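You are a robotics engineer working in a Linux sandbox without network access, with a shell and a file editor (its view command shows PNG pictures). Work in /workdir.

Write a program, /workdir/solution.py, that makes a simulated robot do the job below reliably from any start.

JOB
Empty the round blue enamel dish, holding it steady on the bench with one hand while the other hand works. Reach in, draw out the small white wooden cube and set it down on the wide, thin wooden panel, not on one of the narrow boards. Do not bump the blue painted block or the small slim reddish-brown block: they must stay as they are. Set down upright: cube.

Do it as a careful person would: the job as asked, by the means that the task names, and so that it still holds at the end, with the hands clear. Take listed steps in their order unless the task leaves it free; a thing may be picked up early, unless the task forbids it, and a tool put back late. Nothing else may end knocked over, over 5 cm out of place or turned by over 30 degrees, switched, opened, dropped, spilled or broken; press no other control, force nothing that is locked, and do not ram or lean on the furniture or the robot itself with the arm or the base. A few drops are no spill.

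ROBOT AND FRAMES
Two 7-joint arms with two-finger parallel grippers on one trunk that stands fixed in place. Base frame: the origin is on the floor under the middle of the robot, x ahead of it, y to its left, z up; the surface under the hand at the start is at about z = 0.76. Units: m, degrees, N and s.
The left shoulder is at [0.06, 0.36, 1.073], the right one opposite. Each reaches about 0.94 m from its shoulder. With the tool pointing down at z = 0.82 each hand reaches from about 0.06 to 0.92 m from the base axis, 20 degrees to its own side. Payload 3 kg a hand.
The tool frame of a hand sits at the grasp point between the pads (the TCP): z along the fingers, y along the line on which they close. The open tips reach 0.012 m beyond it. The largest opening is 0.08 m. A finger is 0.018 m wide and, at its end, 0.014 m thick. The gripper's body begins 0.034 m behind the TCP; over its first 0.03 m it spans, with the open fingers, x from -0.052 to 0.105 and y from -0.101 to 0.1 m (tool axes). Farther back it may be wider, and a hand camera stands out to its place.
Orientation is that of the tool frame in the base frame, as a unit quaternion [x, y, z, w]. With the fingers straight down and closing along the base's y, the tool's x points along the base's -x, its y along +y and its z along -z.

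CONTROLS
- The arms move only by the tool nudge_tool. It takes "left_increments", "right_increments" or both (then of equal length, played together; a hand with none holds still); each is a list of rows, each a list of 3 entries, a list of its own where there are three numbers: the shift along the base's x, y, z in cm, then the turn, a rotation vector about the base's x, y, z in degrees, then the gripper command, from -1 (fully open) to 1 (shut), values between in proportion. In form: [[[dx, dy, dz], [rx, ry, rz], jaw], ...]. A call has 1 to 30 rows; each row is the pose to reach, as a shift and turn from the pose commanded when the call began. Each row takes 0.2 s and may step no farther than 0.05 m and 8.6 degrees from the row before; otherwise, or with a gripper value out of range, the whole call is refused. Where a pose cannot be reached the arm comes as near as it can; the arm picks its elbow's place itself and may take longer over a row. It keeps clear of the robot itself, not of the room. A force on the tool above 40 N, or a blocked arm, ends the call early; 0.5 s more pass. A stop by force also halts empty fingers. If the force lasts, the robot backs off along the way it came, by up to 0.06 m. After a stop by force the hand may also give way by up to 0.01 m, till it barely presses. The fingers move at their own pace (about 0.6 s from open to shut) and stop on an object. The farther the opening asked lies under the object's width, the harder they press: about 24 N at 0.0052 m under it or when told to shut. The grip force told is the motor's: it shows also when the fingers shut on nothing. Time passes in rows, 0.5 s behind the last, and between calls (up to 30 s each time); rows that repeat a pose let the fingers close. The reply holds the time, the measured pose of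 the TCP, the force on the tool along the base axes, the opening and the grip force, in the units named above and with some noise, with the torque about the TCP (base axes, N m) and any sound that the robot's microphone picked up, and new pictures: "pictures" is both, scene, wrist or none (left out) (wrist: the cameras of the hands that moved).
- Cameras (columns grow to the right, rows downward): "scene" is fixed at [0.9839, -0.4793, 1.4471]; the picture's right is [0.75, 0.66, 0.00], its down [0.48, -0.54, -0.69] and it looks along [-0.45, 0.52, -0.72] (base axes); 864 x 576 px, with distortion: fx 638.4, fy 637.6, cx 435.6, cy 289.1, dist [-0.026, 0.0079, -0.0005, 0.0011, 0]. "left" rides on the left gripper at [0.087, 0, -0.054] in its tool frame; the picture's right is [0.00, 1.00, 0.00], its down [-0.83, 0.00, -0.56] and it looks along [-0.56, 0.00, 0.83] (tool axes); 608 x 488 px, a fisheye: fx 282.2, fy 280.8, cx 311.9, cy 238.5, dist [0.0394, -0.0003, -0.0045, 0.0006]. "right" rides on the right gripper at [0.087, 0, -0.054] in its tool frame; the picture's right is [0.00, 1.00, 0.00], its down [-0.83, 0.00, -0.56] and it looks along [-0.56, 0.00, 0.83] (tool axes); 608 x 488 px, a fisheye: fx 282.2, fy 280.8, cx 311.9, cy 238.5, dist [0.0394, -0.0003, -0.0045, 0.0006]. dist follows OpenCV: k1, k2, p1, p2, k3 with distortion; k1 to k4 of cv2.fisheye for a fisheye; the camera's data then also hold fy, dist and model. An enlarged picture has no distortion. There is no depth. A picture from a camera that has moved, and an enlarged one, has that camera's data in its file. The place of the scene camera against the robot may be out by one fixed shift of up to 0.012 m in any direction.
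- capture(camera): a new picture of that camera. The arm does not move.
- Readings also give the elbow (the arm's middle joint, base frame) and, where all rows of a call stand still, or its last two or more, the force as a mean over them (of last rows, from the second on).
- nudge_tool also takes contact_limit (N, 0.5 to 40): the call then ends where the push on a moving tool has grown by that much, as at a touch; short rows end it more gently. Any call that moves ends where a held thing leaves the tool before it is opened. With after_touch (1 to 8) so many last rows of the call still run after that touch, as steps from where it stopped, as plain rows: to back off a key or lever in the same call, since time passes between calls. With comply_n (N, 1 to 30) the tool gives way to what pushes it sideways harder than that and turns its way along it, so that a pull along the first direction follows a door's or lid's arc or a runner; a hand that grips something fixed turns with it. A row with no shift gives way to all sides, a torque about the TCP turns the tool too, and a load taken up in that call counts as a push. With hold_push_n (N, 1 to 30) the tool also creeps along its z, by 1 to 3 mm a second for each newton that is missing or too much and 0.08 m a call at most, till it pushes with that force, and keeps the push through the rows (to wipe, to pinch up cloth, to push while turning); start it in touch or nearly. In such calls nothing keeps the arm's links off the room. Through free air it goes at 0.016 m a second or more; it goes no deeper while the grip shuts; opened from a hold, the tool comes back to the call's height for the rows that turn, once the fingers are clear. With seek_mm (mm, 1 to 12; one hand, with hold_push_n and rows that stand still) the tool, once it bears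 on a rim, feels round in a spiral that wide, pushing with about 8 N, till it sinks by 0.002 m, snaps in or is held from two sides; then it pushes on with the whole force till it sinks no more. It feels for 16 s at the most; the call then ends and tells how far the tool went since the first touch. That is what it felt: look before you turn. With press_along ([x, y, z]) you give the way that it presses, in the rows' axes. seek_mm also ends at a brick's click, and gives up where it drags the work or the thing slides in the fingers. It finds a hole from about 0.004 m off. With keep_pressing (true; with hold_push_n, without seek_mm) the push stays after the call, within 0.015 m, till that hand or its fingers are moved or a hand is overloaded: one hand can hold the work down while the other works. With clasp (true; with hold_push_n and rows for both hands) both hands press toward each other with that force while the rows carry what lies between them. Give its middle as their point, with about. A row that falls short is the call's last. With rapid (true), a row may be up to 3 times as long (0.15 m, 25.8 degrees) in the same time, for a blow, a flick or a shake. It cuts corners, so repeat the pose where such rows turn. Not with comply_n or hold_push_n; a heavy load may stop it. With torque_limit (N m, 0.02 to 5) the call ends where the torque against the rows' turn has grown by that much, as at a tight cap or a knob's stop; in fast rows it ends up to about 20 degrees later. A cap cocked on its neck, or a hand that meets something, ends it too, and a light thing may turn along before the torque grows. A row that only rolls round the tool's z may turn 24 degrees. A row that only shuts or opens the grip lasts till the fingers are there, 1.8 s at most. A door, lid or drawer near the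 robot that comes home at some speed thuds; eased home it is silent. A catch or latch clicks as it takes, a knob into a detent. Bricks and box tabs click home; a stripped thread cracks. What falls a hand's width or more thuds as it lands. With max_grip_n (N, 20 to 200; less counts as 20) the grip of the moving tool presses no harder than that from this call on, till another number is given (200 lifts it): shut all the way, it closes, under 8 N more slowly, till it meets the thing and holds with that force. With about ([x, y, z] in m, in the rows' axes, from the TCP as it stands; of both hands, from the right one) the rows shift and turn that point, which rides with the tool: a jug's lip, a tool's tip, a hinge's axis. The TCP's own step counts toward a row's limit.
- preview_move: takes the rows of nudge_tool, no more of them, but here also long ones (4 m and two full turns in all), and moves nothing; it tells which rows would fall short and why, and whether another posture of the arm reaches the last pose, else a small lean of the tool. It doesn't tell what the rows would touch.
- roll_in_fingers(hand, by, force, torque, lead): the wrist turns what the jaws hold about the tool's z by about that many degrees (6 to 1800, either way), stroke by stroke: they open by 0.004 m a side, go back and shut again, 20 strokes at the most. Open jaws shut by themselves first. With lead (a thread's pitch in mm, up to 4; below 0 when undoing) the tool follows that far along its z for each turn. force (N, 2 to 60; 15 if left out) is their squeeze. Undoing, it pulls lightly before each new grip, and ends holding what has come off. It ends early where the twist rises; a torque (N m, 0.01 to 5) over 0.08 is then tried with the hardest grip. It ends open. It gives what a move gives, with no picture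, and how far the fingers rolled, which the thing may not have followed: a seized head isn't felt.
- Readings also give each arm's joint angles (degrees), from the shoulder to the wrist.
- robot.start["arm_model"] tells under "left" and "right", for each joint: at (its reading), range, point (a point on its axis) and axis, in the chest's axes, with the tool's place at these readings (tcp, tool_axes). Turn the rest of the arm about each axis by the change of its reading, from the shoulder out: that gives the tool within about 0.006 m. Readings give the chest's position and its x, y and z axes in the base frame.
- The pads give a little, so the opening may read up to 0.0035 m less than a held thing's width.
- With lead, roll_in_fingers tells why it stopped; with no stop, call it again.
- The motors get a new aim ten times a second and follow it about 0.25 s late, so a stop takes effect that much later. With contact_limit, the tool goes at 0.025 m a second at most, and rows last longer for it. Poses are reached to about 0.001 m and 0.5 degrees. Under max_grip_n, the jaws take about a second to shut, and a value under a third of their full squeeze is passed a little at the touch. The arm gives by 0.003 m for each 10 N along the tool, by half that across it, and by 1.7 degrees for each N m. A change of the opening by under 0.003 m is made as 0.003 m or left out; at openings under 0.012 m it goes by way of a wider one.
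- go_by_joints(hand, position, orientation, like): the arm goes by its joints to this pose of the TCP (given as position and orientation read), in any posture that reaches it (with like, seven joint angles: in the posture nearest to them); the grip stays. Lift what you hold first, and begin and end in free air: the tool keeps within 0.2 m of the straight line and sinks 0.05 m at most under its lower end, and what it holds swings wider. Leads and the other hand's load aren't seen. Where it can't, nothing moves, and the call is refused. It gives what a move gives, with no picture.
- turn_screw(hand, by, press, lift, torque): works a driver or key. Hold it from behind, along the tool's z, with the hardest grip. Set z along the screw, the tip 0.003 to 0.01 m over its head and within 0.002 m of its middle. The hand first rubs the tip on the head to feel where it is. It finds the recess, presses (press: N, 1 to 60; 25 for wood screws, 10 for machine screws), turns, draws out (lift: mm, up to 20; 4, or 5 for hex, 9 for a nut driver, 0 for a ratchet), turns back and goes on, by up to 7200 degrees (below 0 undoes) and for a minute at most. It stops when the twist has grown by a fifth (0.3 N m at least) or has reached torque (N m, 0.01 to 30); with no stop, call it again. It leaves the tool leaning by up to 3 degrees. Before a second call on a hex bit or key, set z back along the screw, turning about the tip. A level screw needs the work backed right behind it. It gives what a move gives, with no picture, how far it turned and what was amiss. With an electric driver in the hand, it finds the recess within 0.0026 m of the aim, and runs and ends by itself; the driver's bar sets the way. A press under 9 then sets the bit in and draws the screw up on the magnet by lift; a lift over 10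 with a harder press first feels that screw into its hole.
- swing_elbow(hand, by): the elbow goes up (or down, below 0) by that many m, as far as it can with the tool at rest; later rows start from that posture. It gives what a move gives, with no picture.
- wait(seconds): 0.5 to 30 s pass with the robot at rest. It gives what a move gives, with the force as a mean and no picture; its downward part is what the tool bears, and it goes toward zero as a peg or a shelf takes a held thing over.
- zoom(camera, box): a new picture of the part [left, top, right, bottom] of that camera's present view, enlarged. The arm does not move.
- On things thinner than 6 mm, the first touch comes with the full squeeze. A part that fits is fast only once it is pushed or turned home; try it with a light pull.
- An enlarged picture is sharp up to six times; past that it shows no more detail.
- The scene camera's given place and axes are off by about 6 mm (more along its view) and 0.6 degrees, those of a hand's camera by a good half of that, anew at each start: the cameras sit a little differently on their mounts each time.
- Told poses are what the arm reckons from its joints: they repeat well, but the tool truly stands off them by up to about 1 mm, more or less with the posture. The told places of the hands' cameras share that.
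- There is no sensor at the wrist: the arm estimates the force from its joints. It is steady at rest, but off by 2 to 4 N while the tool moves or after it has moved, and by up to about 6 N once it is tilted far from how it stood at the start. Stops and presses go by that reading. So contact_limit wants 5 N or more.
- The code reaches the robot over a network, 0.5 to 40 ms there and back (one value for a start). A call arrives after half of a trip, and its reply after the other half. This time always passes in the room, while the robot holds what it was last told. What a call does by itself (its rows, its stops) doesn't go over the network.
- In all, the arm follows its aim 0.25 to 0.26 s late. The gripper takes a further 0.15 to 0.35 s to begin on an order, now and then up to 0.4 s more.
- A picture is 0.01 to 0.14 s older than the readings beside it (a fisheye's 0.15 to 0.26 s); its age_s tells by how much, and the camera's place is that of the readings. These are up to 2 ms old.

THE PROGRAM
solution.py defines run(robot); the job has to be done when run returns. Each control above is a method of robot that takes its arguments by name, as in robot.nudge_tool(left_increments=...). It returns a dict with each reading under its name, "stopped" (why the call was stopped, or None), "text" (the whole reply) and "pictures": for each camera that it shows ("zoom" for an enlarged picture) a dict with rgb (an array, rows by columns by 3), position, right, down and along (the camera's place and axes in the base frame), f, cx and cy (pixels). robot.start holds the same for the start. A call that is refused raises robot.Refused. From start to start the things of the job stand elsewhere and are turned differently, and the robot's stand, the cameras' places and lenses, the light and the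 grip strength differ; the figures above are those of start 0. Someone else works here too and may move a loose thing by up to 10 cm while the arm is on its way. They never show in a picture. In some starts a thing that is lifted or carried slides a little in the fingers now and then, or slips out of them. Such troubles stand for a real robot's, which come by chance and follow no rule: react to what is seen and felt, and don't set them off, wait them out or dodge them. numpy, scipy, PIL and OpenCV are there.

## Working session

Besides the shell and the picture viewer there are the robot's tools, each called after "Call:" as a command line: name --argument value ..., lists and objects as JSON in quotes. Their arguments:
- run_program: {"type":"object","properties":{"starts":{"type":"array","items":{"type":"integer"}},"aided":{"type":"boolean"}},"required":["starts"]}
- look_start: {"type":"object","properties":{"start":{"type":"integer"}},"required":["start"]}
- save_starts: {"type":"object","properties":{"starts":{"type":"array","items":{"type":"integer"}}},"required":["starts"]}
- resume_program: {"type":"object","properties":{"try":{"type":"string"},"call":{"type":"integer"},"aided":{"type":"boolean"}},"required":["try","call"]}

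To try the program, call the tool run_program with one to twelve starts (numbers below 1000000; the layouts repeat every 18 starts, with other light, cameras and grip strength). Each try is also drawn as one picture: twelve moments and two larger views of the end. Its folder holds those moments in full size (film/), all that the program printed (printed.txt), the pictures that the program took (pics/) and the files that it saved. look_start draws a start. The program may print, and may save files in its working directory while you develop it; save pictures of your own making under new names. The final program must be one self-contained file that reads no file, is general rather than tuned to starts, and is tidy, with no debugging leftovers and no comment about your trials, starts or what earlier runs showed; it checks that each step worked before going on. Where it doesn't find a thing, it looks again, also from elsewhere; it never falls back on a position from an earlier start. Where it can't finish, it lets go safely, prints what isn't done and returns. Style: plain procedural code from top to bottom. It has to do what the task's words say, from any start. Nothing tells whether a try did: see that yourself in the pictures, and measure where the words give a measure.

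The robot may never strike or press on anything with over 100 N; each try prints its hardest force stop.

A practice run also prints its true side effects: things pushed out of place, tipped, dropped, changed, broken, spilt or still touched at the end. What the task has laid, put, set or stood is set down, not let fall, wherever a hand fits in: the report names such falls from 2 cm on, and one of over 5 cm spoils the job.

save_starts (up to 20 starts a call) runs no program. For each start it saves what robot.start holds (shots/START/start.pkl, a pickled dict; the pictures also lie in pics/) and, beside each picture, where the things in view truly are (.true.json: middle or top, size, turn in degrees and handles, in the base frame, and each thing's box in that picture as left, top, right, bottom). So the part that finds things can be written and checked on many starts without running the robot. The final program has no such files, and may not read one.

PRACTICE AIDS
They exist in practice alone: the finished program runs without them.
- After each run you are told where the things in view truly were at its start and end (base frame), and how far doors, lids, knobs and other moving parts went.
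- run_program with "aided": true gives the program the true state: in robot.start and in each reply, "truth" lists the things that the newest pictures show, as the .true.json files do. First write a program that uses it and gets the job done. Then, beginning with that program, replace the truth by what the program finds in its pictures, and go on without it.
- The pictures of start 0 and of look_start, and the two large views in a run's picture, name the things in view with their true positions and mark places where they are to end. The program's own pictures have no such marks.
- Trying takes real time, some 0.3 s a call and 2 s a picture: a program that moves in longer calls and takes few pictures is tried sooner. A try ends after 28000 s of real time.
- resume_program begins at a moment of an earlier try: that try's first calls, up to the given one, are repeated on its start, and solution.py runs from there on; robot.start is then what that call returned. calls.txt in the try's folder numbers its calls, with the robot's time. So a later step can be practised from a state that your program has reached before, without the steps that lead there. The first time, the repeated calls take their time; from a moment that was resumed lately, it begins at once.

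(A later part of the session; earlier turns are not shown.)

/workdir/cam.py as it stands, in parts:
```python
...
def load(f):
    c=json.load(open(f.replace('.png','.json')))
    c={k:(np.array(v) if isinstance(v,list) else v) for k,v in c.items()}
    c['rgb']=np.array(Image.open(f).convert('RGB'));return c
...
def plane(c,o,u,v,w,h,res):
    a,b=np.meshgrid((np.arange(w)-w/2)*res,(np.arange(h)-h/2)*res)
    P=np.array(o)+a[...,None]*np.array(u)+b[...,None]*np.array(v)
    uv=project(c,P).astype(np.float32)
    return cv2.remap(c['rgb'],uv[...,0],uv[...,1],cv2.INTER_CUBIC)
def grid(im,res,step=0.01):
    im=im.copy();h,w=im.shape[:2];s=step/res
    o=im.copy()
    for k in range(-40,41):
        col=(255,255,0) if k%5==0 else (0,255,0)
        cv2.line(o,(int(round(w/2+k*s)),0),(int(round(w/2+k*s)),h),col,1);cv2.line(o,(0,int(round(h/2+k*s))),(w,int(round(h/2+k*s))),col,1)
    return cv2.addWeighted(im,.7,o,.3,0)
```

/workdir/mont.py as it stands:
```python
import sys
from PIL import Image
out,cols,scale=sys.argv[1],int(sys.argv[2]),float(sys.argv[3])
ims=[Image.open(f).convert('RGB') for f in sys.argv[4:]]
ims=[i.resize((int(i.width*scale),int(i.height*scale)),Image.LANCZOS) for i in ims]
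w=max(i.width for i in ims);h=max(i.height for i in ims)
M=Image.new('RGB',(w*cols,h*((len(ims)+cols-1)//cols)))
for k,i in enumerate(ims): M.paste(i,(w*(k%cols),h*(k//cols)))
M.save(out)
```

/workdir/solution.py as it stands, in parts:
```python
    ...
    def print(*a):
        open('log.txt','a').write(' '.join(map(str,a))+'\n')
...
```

Call:
run_program --starts '[0,1,2,3,5,6,8,14]' --aided true

```text
start 0: the program ran to its end; ended at 30 s after 17 calls; force stops 0; side effects: none; picture: runs/006_start0/film.png
truly, at the start (base frame, m): enamel dish middle [0.5, 0.007, 0.778], turned -90.0 degrees; cube offcut middle [0.501, 0.006, 0.784], turned -90.0 degrees; spare panel top top [0.735, 0.007, 0.778], turned -90.0 degrees; painted offcut middle [0.73, 0.146, 0.793], turned -90.0 degrees; slim offcut middle [0.737, -0.135, 0.788], turned -90.0 degrees; yellow tape lock middle [0.677, -0.258, 0.799], slid to 0.0 (shut 0.0, open 0.01); yellow tape measure middle [0.67, -0.298, 0.795], turned 80.0 degrees; yellow tape hook middle [0.672, -0.286, 0.769], slid to -0.0 (shut 0.0, open 0.554); sanding block middle [0.68, 0.337, 0.775], turned -5.0 degrees; spare panel middle [0.735, 0.007, 0.769], turned -89.0 degrees; red pencil middle [0.81, -0.343, 0.764], turned -10.0 degrees; front nail middle [0.83, 0.352, 0.818], slid to 0.0 (shut 0.0, open 0.029); small try square middle [0.793, -0.52, 0.765], turned 0.0 degrees; middle nail middle [0.89, 0.352, 0.818], slid to 0.0 (shut 0.0, open 0.029); felt waxing block middle [0.935, -0.293, 0.774], turned -80.0 degrees; nailed block middle [0.89, 0.352, 0.782], turned 0.0 degrees
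truly, at the end (base frame, m): enamel dish middle [0.499, 0.006, 0.778], turned -92.0 degrees; cube offcut middle [0.692, -0.032, 0.798], turned -92.0 degrees; spare panel top top [0.735, 0.007, 0.778], turned -90.0 degrees; painted offcut middle [0.73, 0.146, 0.793], turned -90.0 degrees; slim offcut middle [0.737, -0.135, 0.788], turned -90.0 degrees; spare panel middle [0.735, 0.007, 0.769], turned -89.0 degrees; yellow tape lock middle [0.677, -0.258, 0.799], slid to 0.0 (shut 0.0, open 0.01); yellow tape measure middle [0.67, -0.298, 0.795], turned 80.0 degrees; yellow tape hook middle [0.672, -0.286, 0.769], slid to -0.0 (shut 0.0, open 0.554); planed board middle [0.915, 0.007, 0.775], turned -91.0 degrees; red pencil middle [0.81, -0.343, 0.764], turned -10.0 degrees; felt waxing block middle [0.935, -0.293, 0.774], turned -80.0 degrees; sanding block middle [0.68, 0.337, 0.775], turned -5.0 degrees; rough board middle [1.035, 0.017, 0.775], turned -89.0 degrees
truly, parts that move: yellow tape lock slides from 0 (shut) to 10 (open) mm: 0 at the start, 0 to 0 on the way, 0 at the end; yellow tape hook slides from 0 (shut) to 554 (open) mm: -0 at the start, -0 to -0 on the way, -0 at the end; front nail slides from 0 (shut) to 29 (open) mm: 0 at the start, 0 to 0 on the way, 0 at the end; middle nail slides from 0 (shut) to 29 (open) mm: 0 at the start, 0 to 0 on the way, 0 at the end

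start 1: the program ran to its end; ended at 31 s after 17 calls; force stops 0; side effects: none; picture: runs/006_start1/film.png
truly, at the start (base frame, m): enamel dish middle [0.52, -0.03, 0.778], turned -90.0 degrees; cube offcut middle [0.521, -0.031, 0.784], turned -90.0 degrees; spare panel top top [0.755, -0.03, 0.778], turned -90.0 degrees; painted offcut middle [0.75, 0.109, 0.793], turned -90.0 degrees; slim offcut middle [0.757, -0.172, 0.788], turned -90.0 degrees; sanding block middle [0.7, 0.3, 0.775], turned -5.0 degrees; yellow tape lock middle [0.697, -0.295, 0.799], slid to 0.0 (shut 0.0, open 0.01); yellow tape measure middle [0.69, -0.335, 0.795], turned 80.0 degrees; yellow tape hook middle [0.692, -0.323, 0.769], slid to -0.0 (shut 0.0, open 0.554); front nail middle [0.85, 0.315, 0.818], slid to 0.0 (shut 0.0, open 0.029); tool drawer middle [0.593, 0.45, 0.632], slid to 0.0 (shut 0.0, open 0.32); spare panel middle [0.755, -0.03, 0.769], turned -89.0 degrees; small try square middle [0.843, -0.52, 0.765], turned 0.0 degrees; red pencil middle [0.83, -0.38, 0.764], turned -10.0 degrees; middle nail middle [0.91, 0.315, 0.818], slid to 0.0 (shut 0.0, open 0.029); sundries drawer middle [0.593, -0.01, 0.632], slid to 0.0 (shut 0.0, open 0.32)
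truly, at the end (base frame, m): enamel dish middle [0.519, -0.031, 0.778], turned -92.0 degrees; cube offcut middle [0.71, -0.069, 0.798], turned -92.0 degrees; spare panel top top [0.755, -0.03, 0.778], turned -90.0 degrees; painted offcut middle [0.75, 0.109, 0.793], turned -90.0 degrees; slim offcut middle [0.757, -0.172, 0.788], turned -90.0 degrees; spare panel middle [0.755, -0.03, 0.769], turned -89.0 degrees; yellow tape lock middle [0.697, -0.295, 0.799], slid to 0.0 (shut 0.0, open 0.01); yellow tape measure middle [0.69, -0.335, 0.795], turned 80.0 degrees; yellow tape hook middle [0.692, -0.323, 0.769], slid to -0.0 (shut 0.0, open 0.554); planed board middle [0.935, -0.03, 0.775], turned -91.0 degrees; red pencil middle [0.83, -0.38, 0.764], turned -10.0 degrees; felt waxing block middle [0.955, -0.33, 0.774], turned -80.0 degrees; sanding block middle [0.7, 0.3, 0.775], turned -5.0 degrees; rough board middle [1.055, -0.02, 0.775], turned -88.0 degrees; small try square middle [0.843, -0.52, 0.765], turned 0.0 degrees; wax tin middle [1.05, -0.34, 0.775], turned -90.0 degrees
truly, parts that move: yellow tape lock slides from 0 (shut) to 10 (open) mm: 0 at the start, 0 to 0 on the way, 0 at the end; yellow tape hook slides from 0 (shut) to 554 (open) mm: -0 at the start, -0 to -0 on the way, -0 at the end; front nail slides from 0 (shut) to 29 (open) mm: 0 at the start, 0 to 0 on the way, 0 at the end; tool drawer slides from 0 (shut) to 320 (open) mm: 0 at the start, 0 to 0 on the way, 0 at the end; middle nail slides from 0 (shut) to 29 (open) mm: 0 at the start, 0 to 0 on the way, 0 at the end; sundries drawer slides from 0 (shut) to 320 (open) mm: 0 at the start, 0 to 0 on the way, 0 at the end

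start 2: the program ran to its end; ended at 30 s after 17 calls; force stops 0; side effects: none; picture: runs/006_start2/film.png
truly, at the start (base frame, m): enamel dish middle [0.588, -0.03, 0.778], turned -90.0 degrees; cube offcut middle [0.589, -0.031, 0.784], turned -90.0 degrees; spare panel top top [0.823, -0.03, 0.778], turned -90.0 degrees; painted offcut middle [0.818, 0.109, 0.793], turned -90.0 degrees; slim offcut middle [0.825, -0.172, 0.788], turned -90.0 degrees; sanding block middle [0.768, 0.3, 0.775], turned -5.0 degrees; yellow tape lock middle [0.765, -0.295, 0.799], slid to 0.0 (shut 0.0, open 0.01); yellow tape measure middle [0.758, -0.335, 0.795], turned 80.0 degrees; yellow tape hook middle [0.76, -0.323, 0.769], slid to -0.0 (shut 0.0, open 0.554)
truly, at the end (base frame, m): enamel dish middle [0.587, -0.031, 0.778], turned -92.0 degrees; cube offcut middle [0.78, -0.071, 0.798], turned -91.0 degrees; spare panel top top [0.823, -0.03, 0.778], turned -90.0 degrees; painted offcut middle [0.818, 0.109, 0.793], turned -90.0 degrees; slim offcut middle [0.825, -0.172, 0.788], turned -90.0 degrees; spare panel middle [0.823, -0.03, 0.769], turned -89.0 degrees; yellow tape lock middle [0.765, -0.295, 0.799], slid to 0.0 (shut 0.0, open 0.01); yellow tape measure middle [0.758, -0.335, 0.795], turned 80.0 degrees; yellow tape hook middle [0.76, -0.323, 0.769], slid to -0.0 (shut 0.0, open 0.554); planed board middle [1.003, -0.03, 0.775], turned -91.0 degrees; red pencil middle [0.898, -0.38, 0.764], turned -10.0 degrees; sanding block middle [0.768, 0.3, 0.775], turned -5.0 degrees; rough board middle [1.123, -0.02, 0.775], turned -89.0 degrees; small try square middle [0.843, -0.52, 0.765], turned 0.0 degrees; wood stain tin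 middle [1.085, -0.1, 1.218], turned -100.0 degrees
truly, parts that move: yellow tape lock slides from 0 (shut) to 10 (open) mm: 0 at the start, 0 to 0 on the way, 0 at the end; yellow tape hook slides from 0 (shut) to 554 (open) mm: -0 at the start, -0 to -0 on the way, -0 at the end; sundries drawer slides from 0 (shut) to 320 (open) mm: 0 at the start, 0 to 0 on the way, 0 at the end; front nail slides from 0 (shut) to 29 (open) mm: 0 at the start, 0 to 0 on the way, 0 at the end; middle nail slides from 0 (shut) to 29 (open) mm: 0 at the start, 0 to 0 on the way, 0 at the end

start 3: the program ran to its end; ended at 30 s after 17 calls; force stops 0; side effects: none; picture: runs/006_start3/film.png
truly, at the start (base frame, m): enamel dish middle [0.555, 0.02, 0.778], turned -90.0 degrees; cube offcut middle [0.556, 0.019, 0.784], turned -90.0 degrees; spare panel top top [0.79, 0.02, 0.778], turned -90.0 degrees; painted offcut middle [0.785, 0.159, 0.793], turned -90.0 degrees; slim offcut middle [0.792, -0.122, 0.788], turned -90.0 degrees; yellow tape lock middle [0.732, -0.245, 0.799], slid to 0.0 (shut 0.0, open 0.01); yellow tape measure middle [0.725, -0.285, 0.795], turned 80.0 degrees; yellow tape hook middle [0.727, -0.273, 0.769], slid to -0.0 (shut 0.0, open 0.554); sanding block middle [0.735, 0.35, 0.775], turned -5.0 degrees; red pencil middle [0.865, -0.33, 0.764], turned -10.0 degrees; spare panel middle [0.79, 0.02, 0.769], turned -89.0 degrees; small try square middle [0.893, -0.47, 0.765], turned 0.0 degrees; sundries drawer middle [0.643, 0.04, 0.632], slid to 0.0 (shut 0.0, open 0.32)
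truly, at the end (base frame, m): enamel dish middle [0.555, 0.019, 0.778], turned -92.0 degrees; cube offcut middle [0.747, -0.022, 0.798], turned -91.0 degrees; spare panel top top [0.79, 0.02, 0.778], turned -90.0 degrees; painted offcut middle [0.785, 0.159, 0.793], turned -90.0 degrees; slim offcut middle [0.792, -0.122, 0.788], turned -90.0 degrees; spare panel middle [0.79, 0.02, 0.769], turned -89.0 degrees; yellow tape lock middle [0.732, -0.245, 0.799], slid to 0.0 (shut 0.0, open 0.01); yellow tape measure middle [0.725, -0.285, 0.795], turned 80.0 degrees; yellow tape hook middle [0.727, -0.273, 0.769], slid to -0.0 (shut 0.0, open 0.554); planed board middle [0.97, 0.02, 0.775], turned -91.0 degrees; red pencil middle [0.865, -0.33, 0.764], turned -10.0 degrees; felt waxing block middle [0.99, -0.28, 0.774], turned -80.0 degrees; sanding block middle [0.735, 0.35, 0.775], turned -5.0 degrees; rough board middle [1.09, 0.03, 0.775], turned -89.0 degrees; small try square middle [0.893, -0.47, 0.765], turned 0.0 degrees; wax tin middle [1.085, -0.29, 0.775], turned -90.0 degrees
truly, parts that move: yellow tape lock slides from 0 (shut) to 10 (open) mm: 0 at the start, 0 to 0 on the way, 0 at the end; yellow tape hook slides from 0 (shut) to 554 (open) mm: -0 at the start, -0 to -0 on the way, -0 at the end; sundries drawer slides from 0 (shut) to 320 (open) mm: 0 at the start, 0 to 0 on the way, 0 at the end; front nail slides from 0 (shut) to 29 (open) mm: 0 at the start, 0 to 0 on the way, 0 at the end

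start 5: the program ran to its end; ended at 31 s after 17 calls; force stops 0; side effects: none; picture: runs/006_start5/film.png
truly, at the start (base frame, m): enamel dish middle [0.484, 0.02, 0.778], turned -90.0 degrees; cube offcut middle [0.485, 0.019, 0.784], turned -90.0 degrees; spare panel top top [0.719, 0.02, 0.778], turned -90.0 degrees; painted offcut middle [0.714, 0.159, 0.793], turned -90.0 degrees; slim offcut middle [0.721, -0.122, 0.788], turned -90.0 degrees; yellow tape lock middle [0.661, -0.245, 0.799], slid to 0.0 (shut 0.0, open 0.01); yellow tape measure middle [0.654, -0.285, 0.795], turned 80.0 degrees; yellow tape hook middle [0.656, -0.273, 0.769], slid to -0.0 (shut 0.0, open 0.554); sanding block middle [0.664, 0.35, 0.775], turned -5.0 degrees; spare panel middle [0.719, 0.02, 0.769], turned -89.0 degrees; red pencil middle [0.794, -0.33, 0.764], turned -10.0 degrees; front nail middle [0.814, 0.365, 0.818], slid to 0.0 (shut 0.0, open 0.029)
truly, at the end (base frame, m): enamel dish middle [0.483, 0.019, 0.778], turned -92.0 degrees; cube offcut middle [0.674, -0.019, 0.798], turned -91.0 degrees; spare panel top top [0.719, 0.02, 0.778], turned -90.0 degrees; painted offcut middle [0.714, 0.159, 0.793], turned -90.0 degrees; slim offcut middle [0.721, -0.122, 0.788], turned -90.0 degrees; spare panel middle [0.719, 0.02, 0.769], turned -89.0 degrees; yellow tape lock middle [0.661, -0.245, 0.799], slid to 0.0 (shut 0.0, open 0.01); yellow tape measure middle [0.654, -0.285, 0.795], turned 80.0 degrees; yellow tape hook middle [0.656, -0.273, 0.769], slid to -0.0 (shut 0.0, open 0.554); planed board middle [0.899, 0.02, 0.775], turned -91.0 degrees; sundries drawer middle [0.593, 0.04, 0.632], slid to 0.0 (shut 0.0, open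 0.32); red pencil middle [0.794, -0.33, 0.764], turned -10.0 degrees; felt waxing block middle [0.919, -0.28, 0.774], turned -80.0 degrees; sanding block middle [0.664, 0.35, 0.775], turned -5.0 degrees; rough board middle [1.019, 0.03, 0.775], turned -89.0 degrees; small try square middle [0.843, -0.47, 0.765], turned 0.0 degrees
truly, parts that move: yellow tape lock slides from 0 (shut) to 10 (open) mm: 0 at the start, 0 to 0 on the way, 0 at the end; yellow tape hook slides from 0 (shut) to 554 (open) mm: -0 at the start, -0 to -0 on the way, -0 at the end; front nail slides from 0 (shut) to 29 (open) mm: 0 at the start, 0 to 0 on the way, 0 at the end; sundries drawer slides from 0 (shut) to 320 (open) mm: 0 at the start, 0 to 0 on the way, 0 at the end

start 6: the program ran to its end; ended at 31 s after 17 calls; force stops 0; side effects: none; picture: runs/006_start6/film.png
truly, at the start (base frame, m): enamel dish middle [0.519, 0.02, 0.778], turned -90.0 degrees; cube offcut middle [0.52, 0.019, 0.784], turned -90.0 degrees; spare panel top top [0.754, 0.02, 0.778], turned -90.0 degrees; painted offcut middle [0.749, 0.159, 0.793], turned -90.0 degrees; slim offcut middle [0.756, -0.122, 0.788], turned -90.0 degrees; sanding block middle [0.699, 0.35, 0.775], turned -5.0 degrees; yellow tape lock middle [0.696, -0.245, 0.799], slid to 0.0 (shut 0.0, open 0.01); yellow tape measure middle [0.689, -0.285, 0.795], turned 80.0 degrees; front nail middle [0.849, 0.365, 0.818], slid to 0.0 (shut 0.0, open 0.029); yellow tape hook middle [0.691, -0.273, 0.769], slid to -0.0 (shut 0.0, open 0.554); spare panel middle [0.754, 0.02, 0.769], turned -89.0 degrees; middle nail middle [0.909, 0.365, 0.818], slid to 0.0 (shut 0.0, open 0.029); nailed block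 middle [0.909, 0.365, 0.782], turned 0.0 degrees; back nail middle [0.969, 0.365, 0.818], slid to 0.0 (shut 0.0, open 0.029); sundries drawer middle [0.593, 0.04, 0.632], slid to 0.0 (shut 0.0, open 0.32)
truly, at the end (base frame, m): enamel dish middle [0.517, 0.02, 0.778], turned -91.0 degrees; cube offcut middle [0.71, -0.02, 0.798], turned -91.0 degrees; spare panel top top [0.754, 0.02, 0.778], turned -90.0 degrees; painted offcut middle [0.749, 0.159, 0.793], turned -90.0 degrees; slim offcut middle [0.756, -0.122, 0.788], turned -90.0 degrees; spare panel middle [0.754, 0.02, 0.769], turned -89.0 degrees; yellow tape lock middle [0.696, -0.245, 0.799], slid to 0.0 (shut 0.0, open 0.01); yellow tape measure middle [0.689, -0.285, 0.795], turned 80.0 degrees; yellow tape hook middle [0.691, -0.273, 0.769], slid to -0.0 (shut 0.0, open 0.554); planed board middle [0.934, 0.02, 0.775], turned -91.0 degrees; red pencil middle [0.829, -0.33, 0.764], turned -10.0 degrees; felt waxing block middle [0.954, -0.28, 0.774], turned -80.0 degrees; sanding block middle [0.699, 0.35, 0.775], turned -5.0 degrees; rough board middle [1.054, 0.03, 0.775], turned -89.0 degrees; small try square middle [0.843, -0.47, 0.765], turned 0.0 degrees; wax tin middle [1.049, -0.29, 0.775], turned -90.0 degrees
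truly, parts that move: yellow tape lock slides from 0 (shut) to 10 (open) mm: 0 at the start, 0 to 0 on the way, 0 at the end; front nail slides from 0 (shut) to 29 (open) mm: 0 at the start, 0 to 0 on the way, 0 at the end; yellow tape hook slides from 0 (shut) to 554 (open) mm: -0 at the start, -0 to -0 on the way, -0 at the end; middle nail slides from 0 (shut) to 29 (open) mm: 0 at the start, 0 to 0 on the way, 0 at the end; back nail slides from 0 (shut) to 29 (open) mm: 0 at the start, 0 to 0 on the way, 0 at the end; sundries drawer slides from 0 (shut) to 320 (open) mm: 0 at the start, 0 to 0 on the way, 0 at the end

start 8: the program ran to its end; ended at 31 s after 17 calls; force stops 0; side effects: none; picture: runs/006_start8/film.png
truly, at the start (base frame, m): enamel dish middle [0.6, 0.06, 0.778], turned -90.0 degrees; cube offcut middle [0.601, 0.059, 0.784], turned -90.0 degrees; spare panel top top [0.835, 0.06, 0.778], turned -90.0 degrees; painted offcut middle [0.83, 0.199, 0.793], turned -90.0 degrees; slim offcut middle [0.837, -0.082, 0.788], turned -90.0 degrees; yellow tape lock middle [0.777, -0.205, 0.799], slid to 0.0 (shut 0.0, open 0.01); yellow tape measure middle [0.77, -0.245, 0.795], turned 80.0 degrees; yellow tape hook middle [0.772, -0.233, 0.769], slid to -0.0 (shut 0.0, open 0.554); red pencil middle [0.91, -0.29, 0.764], turned -10.0 degrees; small try square middle [0.893, -0.47, 0.765], turned 0.0 degrees; spare panel middle [0.835, 0.06, 0.769], turned -89.0 degrees
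truly, at the end (base frame, m): enamel dish middle [0.599, 0.059, 0.778], turned -92.0 degrees; cube offcut middle [0.603, 0.04, 0.784], turned -95.0 degrees; spare panel top top [0.835, 0.06, 0.778], turned -90.0 degrees; painted offcut middle [0.83, 0.199, 0.793], turned -90.0 degrees; slim offcut middle [0.837, -0.082, 0.788], turned -90.0 degrees; spare panel middle [0.835, 0.06, 0.769], turned -89.0 degrees; yellow tape lock middle [0.777, -0.205, 0.799], slid to 0.0 (shut 0.0, open 0.01); yellow tape measure middle [0.77, -0.245, 0.795], turned 80.0 degrees; yellow tape hook middle [0.772, -0.233, 0.769], slid to -0.0 (shut 0.0, open 0.554); planed board middle [1.015, 0.06, 0.775], turned -91.0 degrees; red pencil middle [0.91, -0.29, 0.764], turned -10.0 degrees; felt waxing block middle [1.035, -0.24, 0.774], turned -80.0 degrees; sanding block middle [0.78, 0.39, 0.775], turned -5.0 degrees; rough board middle [1.135, 0.07, 0.775], turned -89.0 degrees; wax tin middle [1.13, -0.25, 0.775], turned -90.0 degrees
truly, parts that move: yellow tape lock slides from 0 (shut) to 10 (open) mm: 0 at the start, 0 to 0 on the way, 0 at the end; yellow tape hook slides from 0 (shut) to 554 (open) mm: -0 at the start, -0 to -0 on the way, -0 at the end; sundries drawer slides from 0 (shut) to 320 (open) mm: 0 at the start, 0 to 0 on the way, 0 at the end; front nail slides from 0 (shut) to 29 (open) mm: 0 at the start, 0 to 0 on the way, 0 at the end

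start 14: the program ran to its end; ended at 31 s after 17 calls; force stops 0; side effects: none; picture: runs/006_start14/film.png
truly, at the start (base frame, m): enamel dish middle [0.436, 0.02, 0.778], turned -90.0 degrees; cube offcut middle [0.437, 0.019, 0.784], turned -90.0 degrees; spare panel top top [0.671, 0.02, 0.778], turned -90.0 degrees; painted offcut middle [0.666, 0.159, 0.793], turned -90.0 degrees; slim offcut middle [0.673, -0.122, 0.788], turned -90.0 degrees; sanding block middle [0.616, 0.35, 0.775], turned -5.0 degrees; yellow tape lock middle [0.613, -0.245, 0.799], slid to 0.0 (shut 0.0, open 0.01); front nail middle [0.766, 0.365, 0.818], slid to 0.0 (shut 0.0, open 0.029); yellow tape measure middle [0.606, -0.285, 0.795], turned 80.0 degrees; yellow tape hook middle [0.608, -0.273, 0.769], slid to -0.0 (shut 0.0, open 0.554); middle nail middle [0.826, 0.365, 0.818], slid to 0.0 (shut 0.0, open 0.029); nailed block middle [0.826, 0.365, 0.782], turned 0.0 degrees; spare panel middle [0.671, 0.02, 0.769], turned -89.0 degrees; back nail middle [0.886, 0.365, 0.818], slid to 0.0 (shut 0.0, open 0.029); red pencil middle [0.746, -0.33, 0.764], turned -10.0 degrees; hammer middle [0.746, 0.5, 0.776], turned 3.0 degrees
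truly, at the end (base frame, m): enamel dish middle [0.436, 0.018, 0.778], turned -92.0 degrees; cube offcut middle [0.627, -0.019, 0.798], turned -91.0 degrees; spare panel top top [0.671, 0.02, 0.778], turned -90.0 degrees; painted offcut middle [0.666, 0.159, 0.793], turned -90.0 degrees; slim offcut middle [0.673, -0.122, 0.788], turned -90.0 degrees; spare panel middle [0.671, 0.02, 0.769], turned -89.0 degrees; yellow tape lock middle [0.613, -0.245, 0.799], slid to 0.0 (shut 0.0, open 0.01); yellow tape measure middle [0.606, -0.285, 0.795], turned 80.0 degrees; yellow tape hook middle [0.608, -0.273, 0.769], slid to -0.0 (shut 0.0, open 0.554); planed board middle [0.851, 0.02, 0.775], turned -91.0 degrees; sundries drawer middle [0.543, 0.04, 0.632], slid to 0.0 (shut 0.0, open 0.32); red pencil middle [0.746, -0.33, 0.764], turned -10.0 degrees; felt waxing block middle [0.871, -0.28, 0.774], turned -80.0 degrees; sanding block middle [0.616, 0.35, 0.775], turned -5.0 degrees; rough board middle [0.971, 0.03, 0.775], turned -89.0 degrees; small try square middle [0.793, -0.47, 0.765], turned 0.0 degrees
truly, parts that move: yellow tape lock slides from 0 (shut) to 10 (open) mm: 0 at the start, 0 to 0 on the way, 0 at the end; front nail slides from 0 (shut) to 29 (open) mm: 0 at the start, 0 to 0 on the way, 0 at the end; yellow tape hook slides from 0 (shut) to 554 (open) mm: -0 at the start, -0 to -0 on the way, -0 at the end; middle nail slides from 0 (shut) to 29 (open) mm: 0 at the start, 0 to 0 on the way, 0 at the end; back nail slides from 0 (shut) to 29 (open) mm: 0 at the start, 0 to 0 on the way, 0 at the end; sundries drawer slides from 0 (shut) to 320 (open) mm: 0 at the start, 0 to 0 on the way, 0 at the end
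```

```bash
cd /workdir; ls runs/006_start8; tail -n 14 runs/006_start8/log.txt | cut -c1-260;  P=runs/006_start8/pics; python3 mont.py pics/a.png 3 0.7 $(ls $P/*right.png | sed -n '2,7p')
```

```text
calls.txt
film
film.png
log.txt
pics
printed.txt
solution.py
grip 19.1 None | dish ([0.599, 0.058, 0.778], -92.0, 0) ([0.601, 0.058, 0.784], -90.0, 0) ([0.83, 0.199, 0.793], -90.0, 0) ([0.837, -0.082, 0.788], -90.0, 0)
    L [-2.5, 0.7, 4.0] 0.0027 16.3 R [0.6014, 0.0514, 0.7935] [-1.8, 1.7, 1.9] 0.0393 26.9
lift 20.2 stopped in row 2 (right hand): the held thing left the tool; the commanded pose is now the measured one | dish ([0.599, 0.058, 0.778], -92.0, 0) ([0.603, 0.04, 0.784], -95.0, 0) ([0.83, 0.199, 0.793], -90.0, 0) ([0.837, -0.082, 0.788], -90.0, 0)
    L [-2.9, 1.3, 4.2] 0.0027 16.4 R [0.6008, 0.0298, 0.8367] [-2.3, 1.8, 1.5] 0.0283 0.1
out 21.4 None | dish ([0.599, 0.059, 0.778], -92.0, 0) ([0.603, 0.04, 0.784], -95.0, 0) ([0.83, 0.199, 0.793], -90.0, 0) ([0.837, -0.082, 0.788], -90.0, 0)
    L [-2.8, 1.4, 4.4] 0.0027 16.3 R [0.6409, -0.0286, 0.8395] [-2.7, 2.5, 0.2] 0.0 20.0
over 23.1 None | dish ([0.599, 0.058, 0.778], -92.0, 0) ([0.603, 0.04, 0.784], -95.0, 0) ([0.83, 0.199, 0.793], -90.0, 0) ([0.837, -0.082, 0.788], -90.0, 0)
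    L [-2.4, 0.2, 3.6] 0.0027 16.6 R [0.7901, 0.0153, 0.8299] [-2.8, 1.0, 0.6] 0.0 20.3
set 24.8 None | dish ([0.599, 0.059, 0.778], -92.0, 0) ([0.603, 0.04, 0.784], -95.0, 0) ([0.83, 0.199, 0.793], -90.0, 0) ([0.837, -0.082, 0.788], -90.0, 0)
    L [-2.7, 0.4, 4.0] 0.0027 16.8 R [0.7897, 0.0131, 0.8032] [-2.1, 0.5, 1.0] 0.0 20.0
free 27.9 None | dish ([0.599, 0.058, 0.778], -92.0, 0) ([0.603, 0.04, 0.784], -95.0, 0) ([0.83, 0.199, 0.793], -90.0, 0) ([0.837, -0.082, 0.788], -90.0, 0)
    L [-2.3, 0.6, 3.0] 0.0027 16.9 R [0.7903, -0.0305, 0.9083] [-1.3, 2.2, 0.2] 0.0598 0.0
end 30.6 None | dish ([0.599, 0.059, 0.778], -92.0, 0) ([0.603, 0.04, 0.784], -95.0, 0) ([0.83, 0.199, 0.793], -90.0, 0) ([0.837, -0.082, 0.788], -90.0, 0)
    L [-2.4, -0.1, 0.7] 0.0177 0.0 R [0.7902, -0.0299, 0.9084] [-1.1, 1.8, 1.0] 0.0598 0.1
```

View /workdir/pics/a.png

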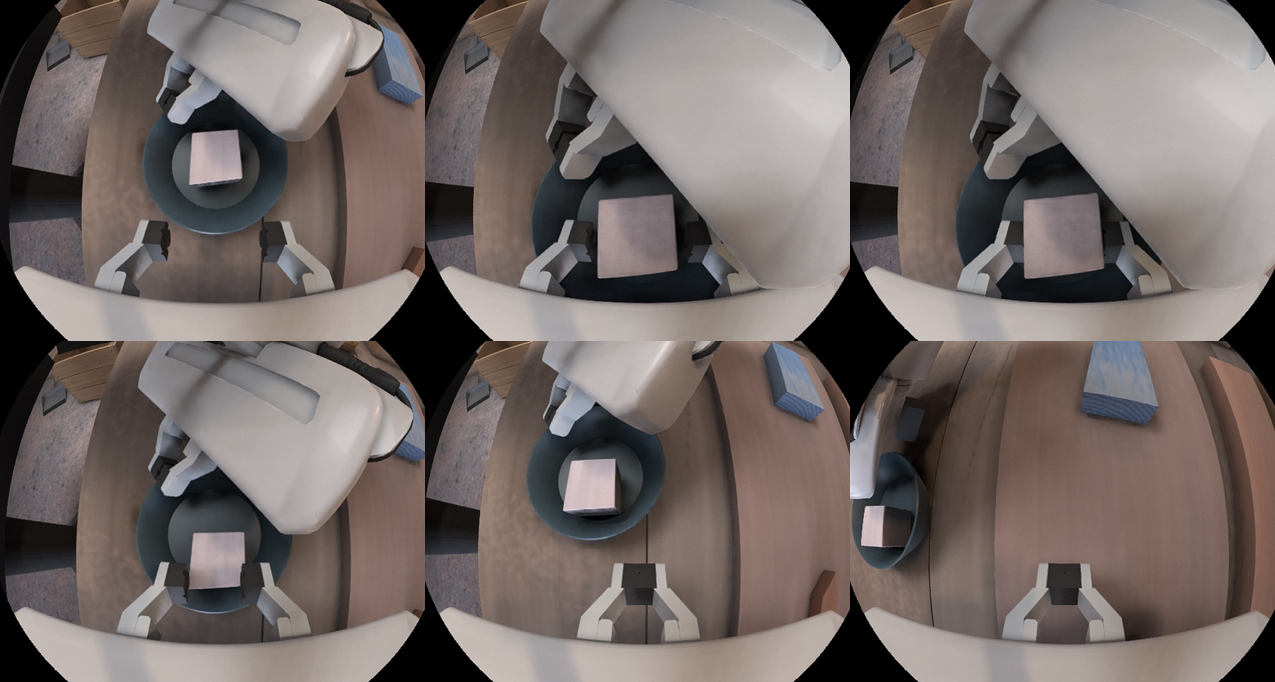

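```bash
cd /workdir; cat > t1.py <<'E'
import pickle
from cam import *
from geo import Rot
ims=[]
for s in range(0,6):
    st=pickle.load(open(f'shots/{s}/start.pkl','rb'))
    for h in('left','right')[s%2:s%2+1]:
        c=st['pictures'][h];R=Rot.from_quat(st[h+'_orientation']);p=np.array(st[h+'_position'])
        ims.append(grid(plane(c,p+R.apply([0.009,0,-0.01]),R.apply([0,1,0]),R.apply([0,0,-1]),900,400,0.0001667),0.0001667))
Image.fromarray(np.vstack([np.hstack(ims[i:i+2]) for i in (0,2,4)])).save('pics/a.png')
for s in range(18):
    st=pickle.load(open(f'shots/{s}/start.pkl','rb'))
    c=st['pictures']['left'];R=Rot.from_quat(st['left_orientation']);p=np.array(st['left_position'])
    print(s,c['rgb'].shape,c['f'],c['cx'],c['cy'],np.round(R.inv().apply(c['position']-p),4),np.round(R.inv().apply(c['along']),3))
E
python3 t1.py
```

```text
0 (488, 608, 3) 282.2 311.9 238.5 [ 0.0865  0.0001 -0.0533] [-0.562  0.     0.827]
1 (488, 608, 3) 282.2 311.9 238.5 [ 0.0866 -0.0003 -0.0533] [-0.562 -0.001  0.827]
2 (488, 608, 3) 282.2 311.9 238.5 [ 0.0869 -0.0004 -0.0532] [-0.564  0.001  0.826]
3 (488, 608, 3) 282.2 311.9 238.5 [ 0.0863 -0.0001 -0.0533] [-0.56   0.001  0.828]
4 (488, 608, 3) 282.2 311.9 238.5 [ 0.0863 -0.0005 -0.0534] [-0.562  0.     0.827]
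5 (488, 608, 3) 282.2 311.9 238.5 [ 0.0865 -0.0004 -0.0532] [-0.563 -0.     0.826]
6 (488, 608, 3) 282.2 311.9 238.5 [ 0.0865 -0.0003 -0.0534] [-0.562 -0.002  0.827]
7 (488, 608, 3) 282.2 311.9 238.5 [ 0.0867 -0.0001 -0.0537] [-0.561 -0.003  0.828]
8 (488, 608, 3) 282.2 311.9 238.5 [ 0.0867 -0.0002 -0.053 ] [-0.563  0.001  0.826]
9 (488, 608, 3) 282.2 311.9 238.5 [ 0.0865 -0.0001 -0.0532] [-0.563  0.002  0.826]
10 (488, 608, 3) 282.2 311.9 238.5 [ 0.0865 -0.0005 -0.0532] [-0.563  0.002  0.827]
11 (488, 608, 3) 282.2 311.9 238.5 [ 0.0866 -0.0004 -0.0531] [-0.563 -0.001  0.827]
12 (488, 608, 3) 282.2 311.9 238.5 [ 0.0865 -0.0002 -0.0533] [-0.562  0.     0.827]
13 (488, 608, 3) 282.2 311.9 238.5 [ 0.0864  0.     -0.0537] [-0.563 -0.001  0.827]
14 (488, 608, 3) 282.2 311.9 238.5 [ 0.0865 -0.0003 -0.0532] [-0.563 -0.001  0.827]
15 (488, 608, 3) 282.2 311.9 238.5 [ 0.0866 -0.0004 -0.0534] [-0.562 -0.     0.827]
16 (488, 608, 3) 282.2 311.9 238.5 [ 0.0866 -0.0003 -0.0532] [-0.563  0.     0.827]
17 (488, 608, 3) 282.2 311.9 238.5 [ 0.0866 -0.0002 -0.0534] [-0.562  0.001  0.827]
```

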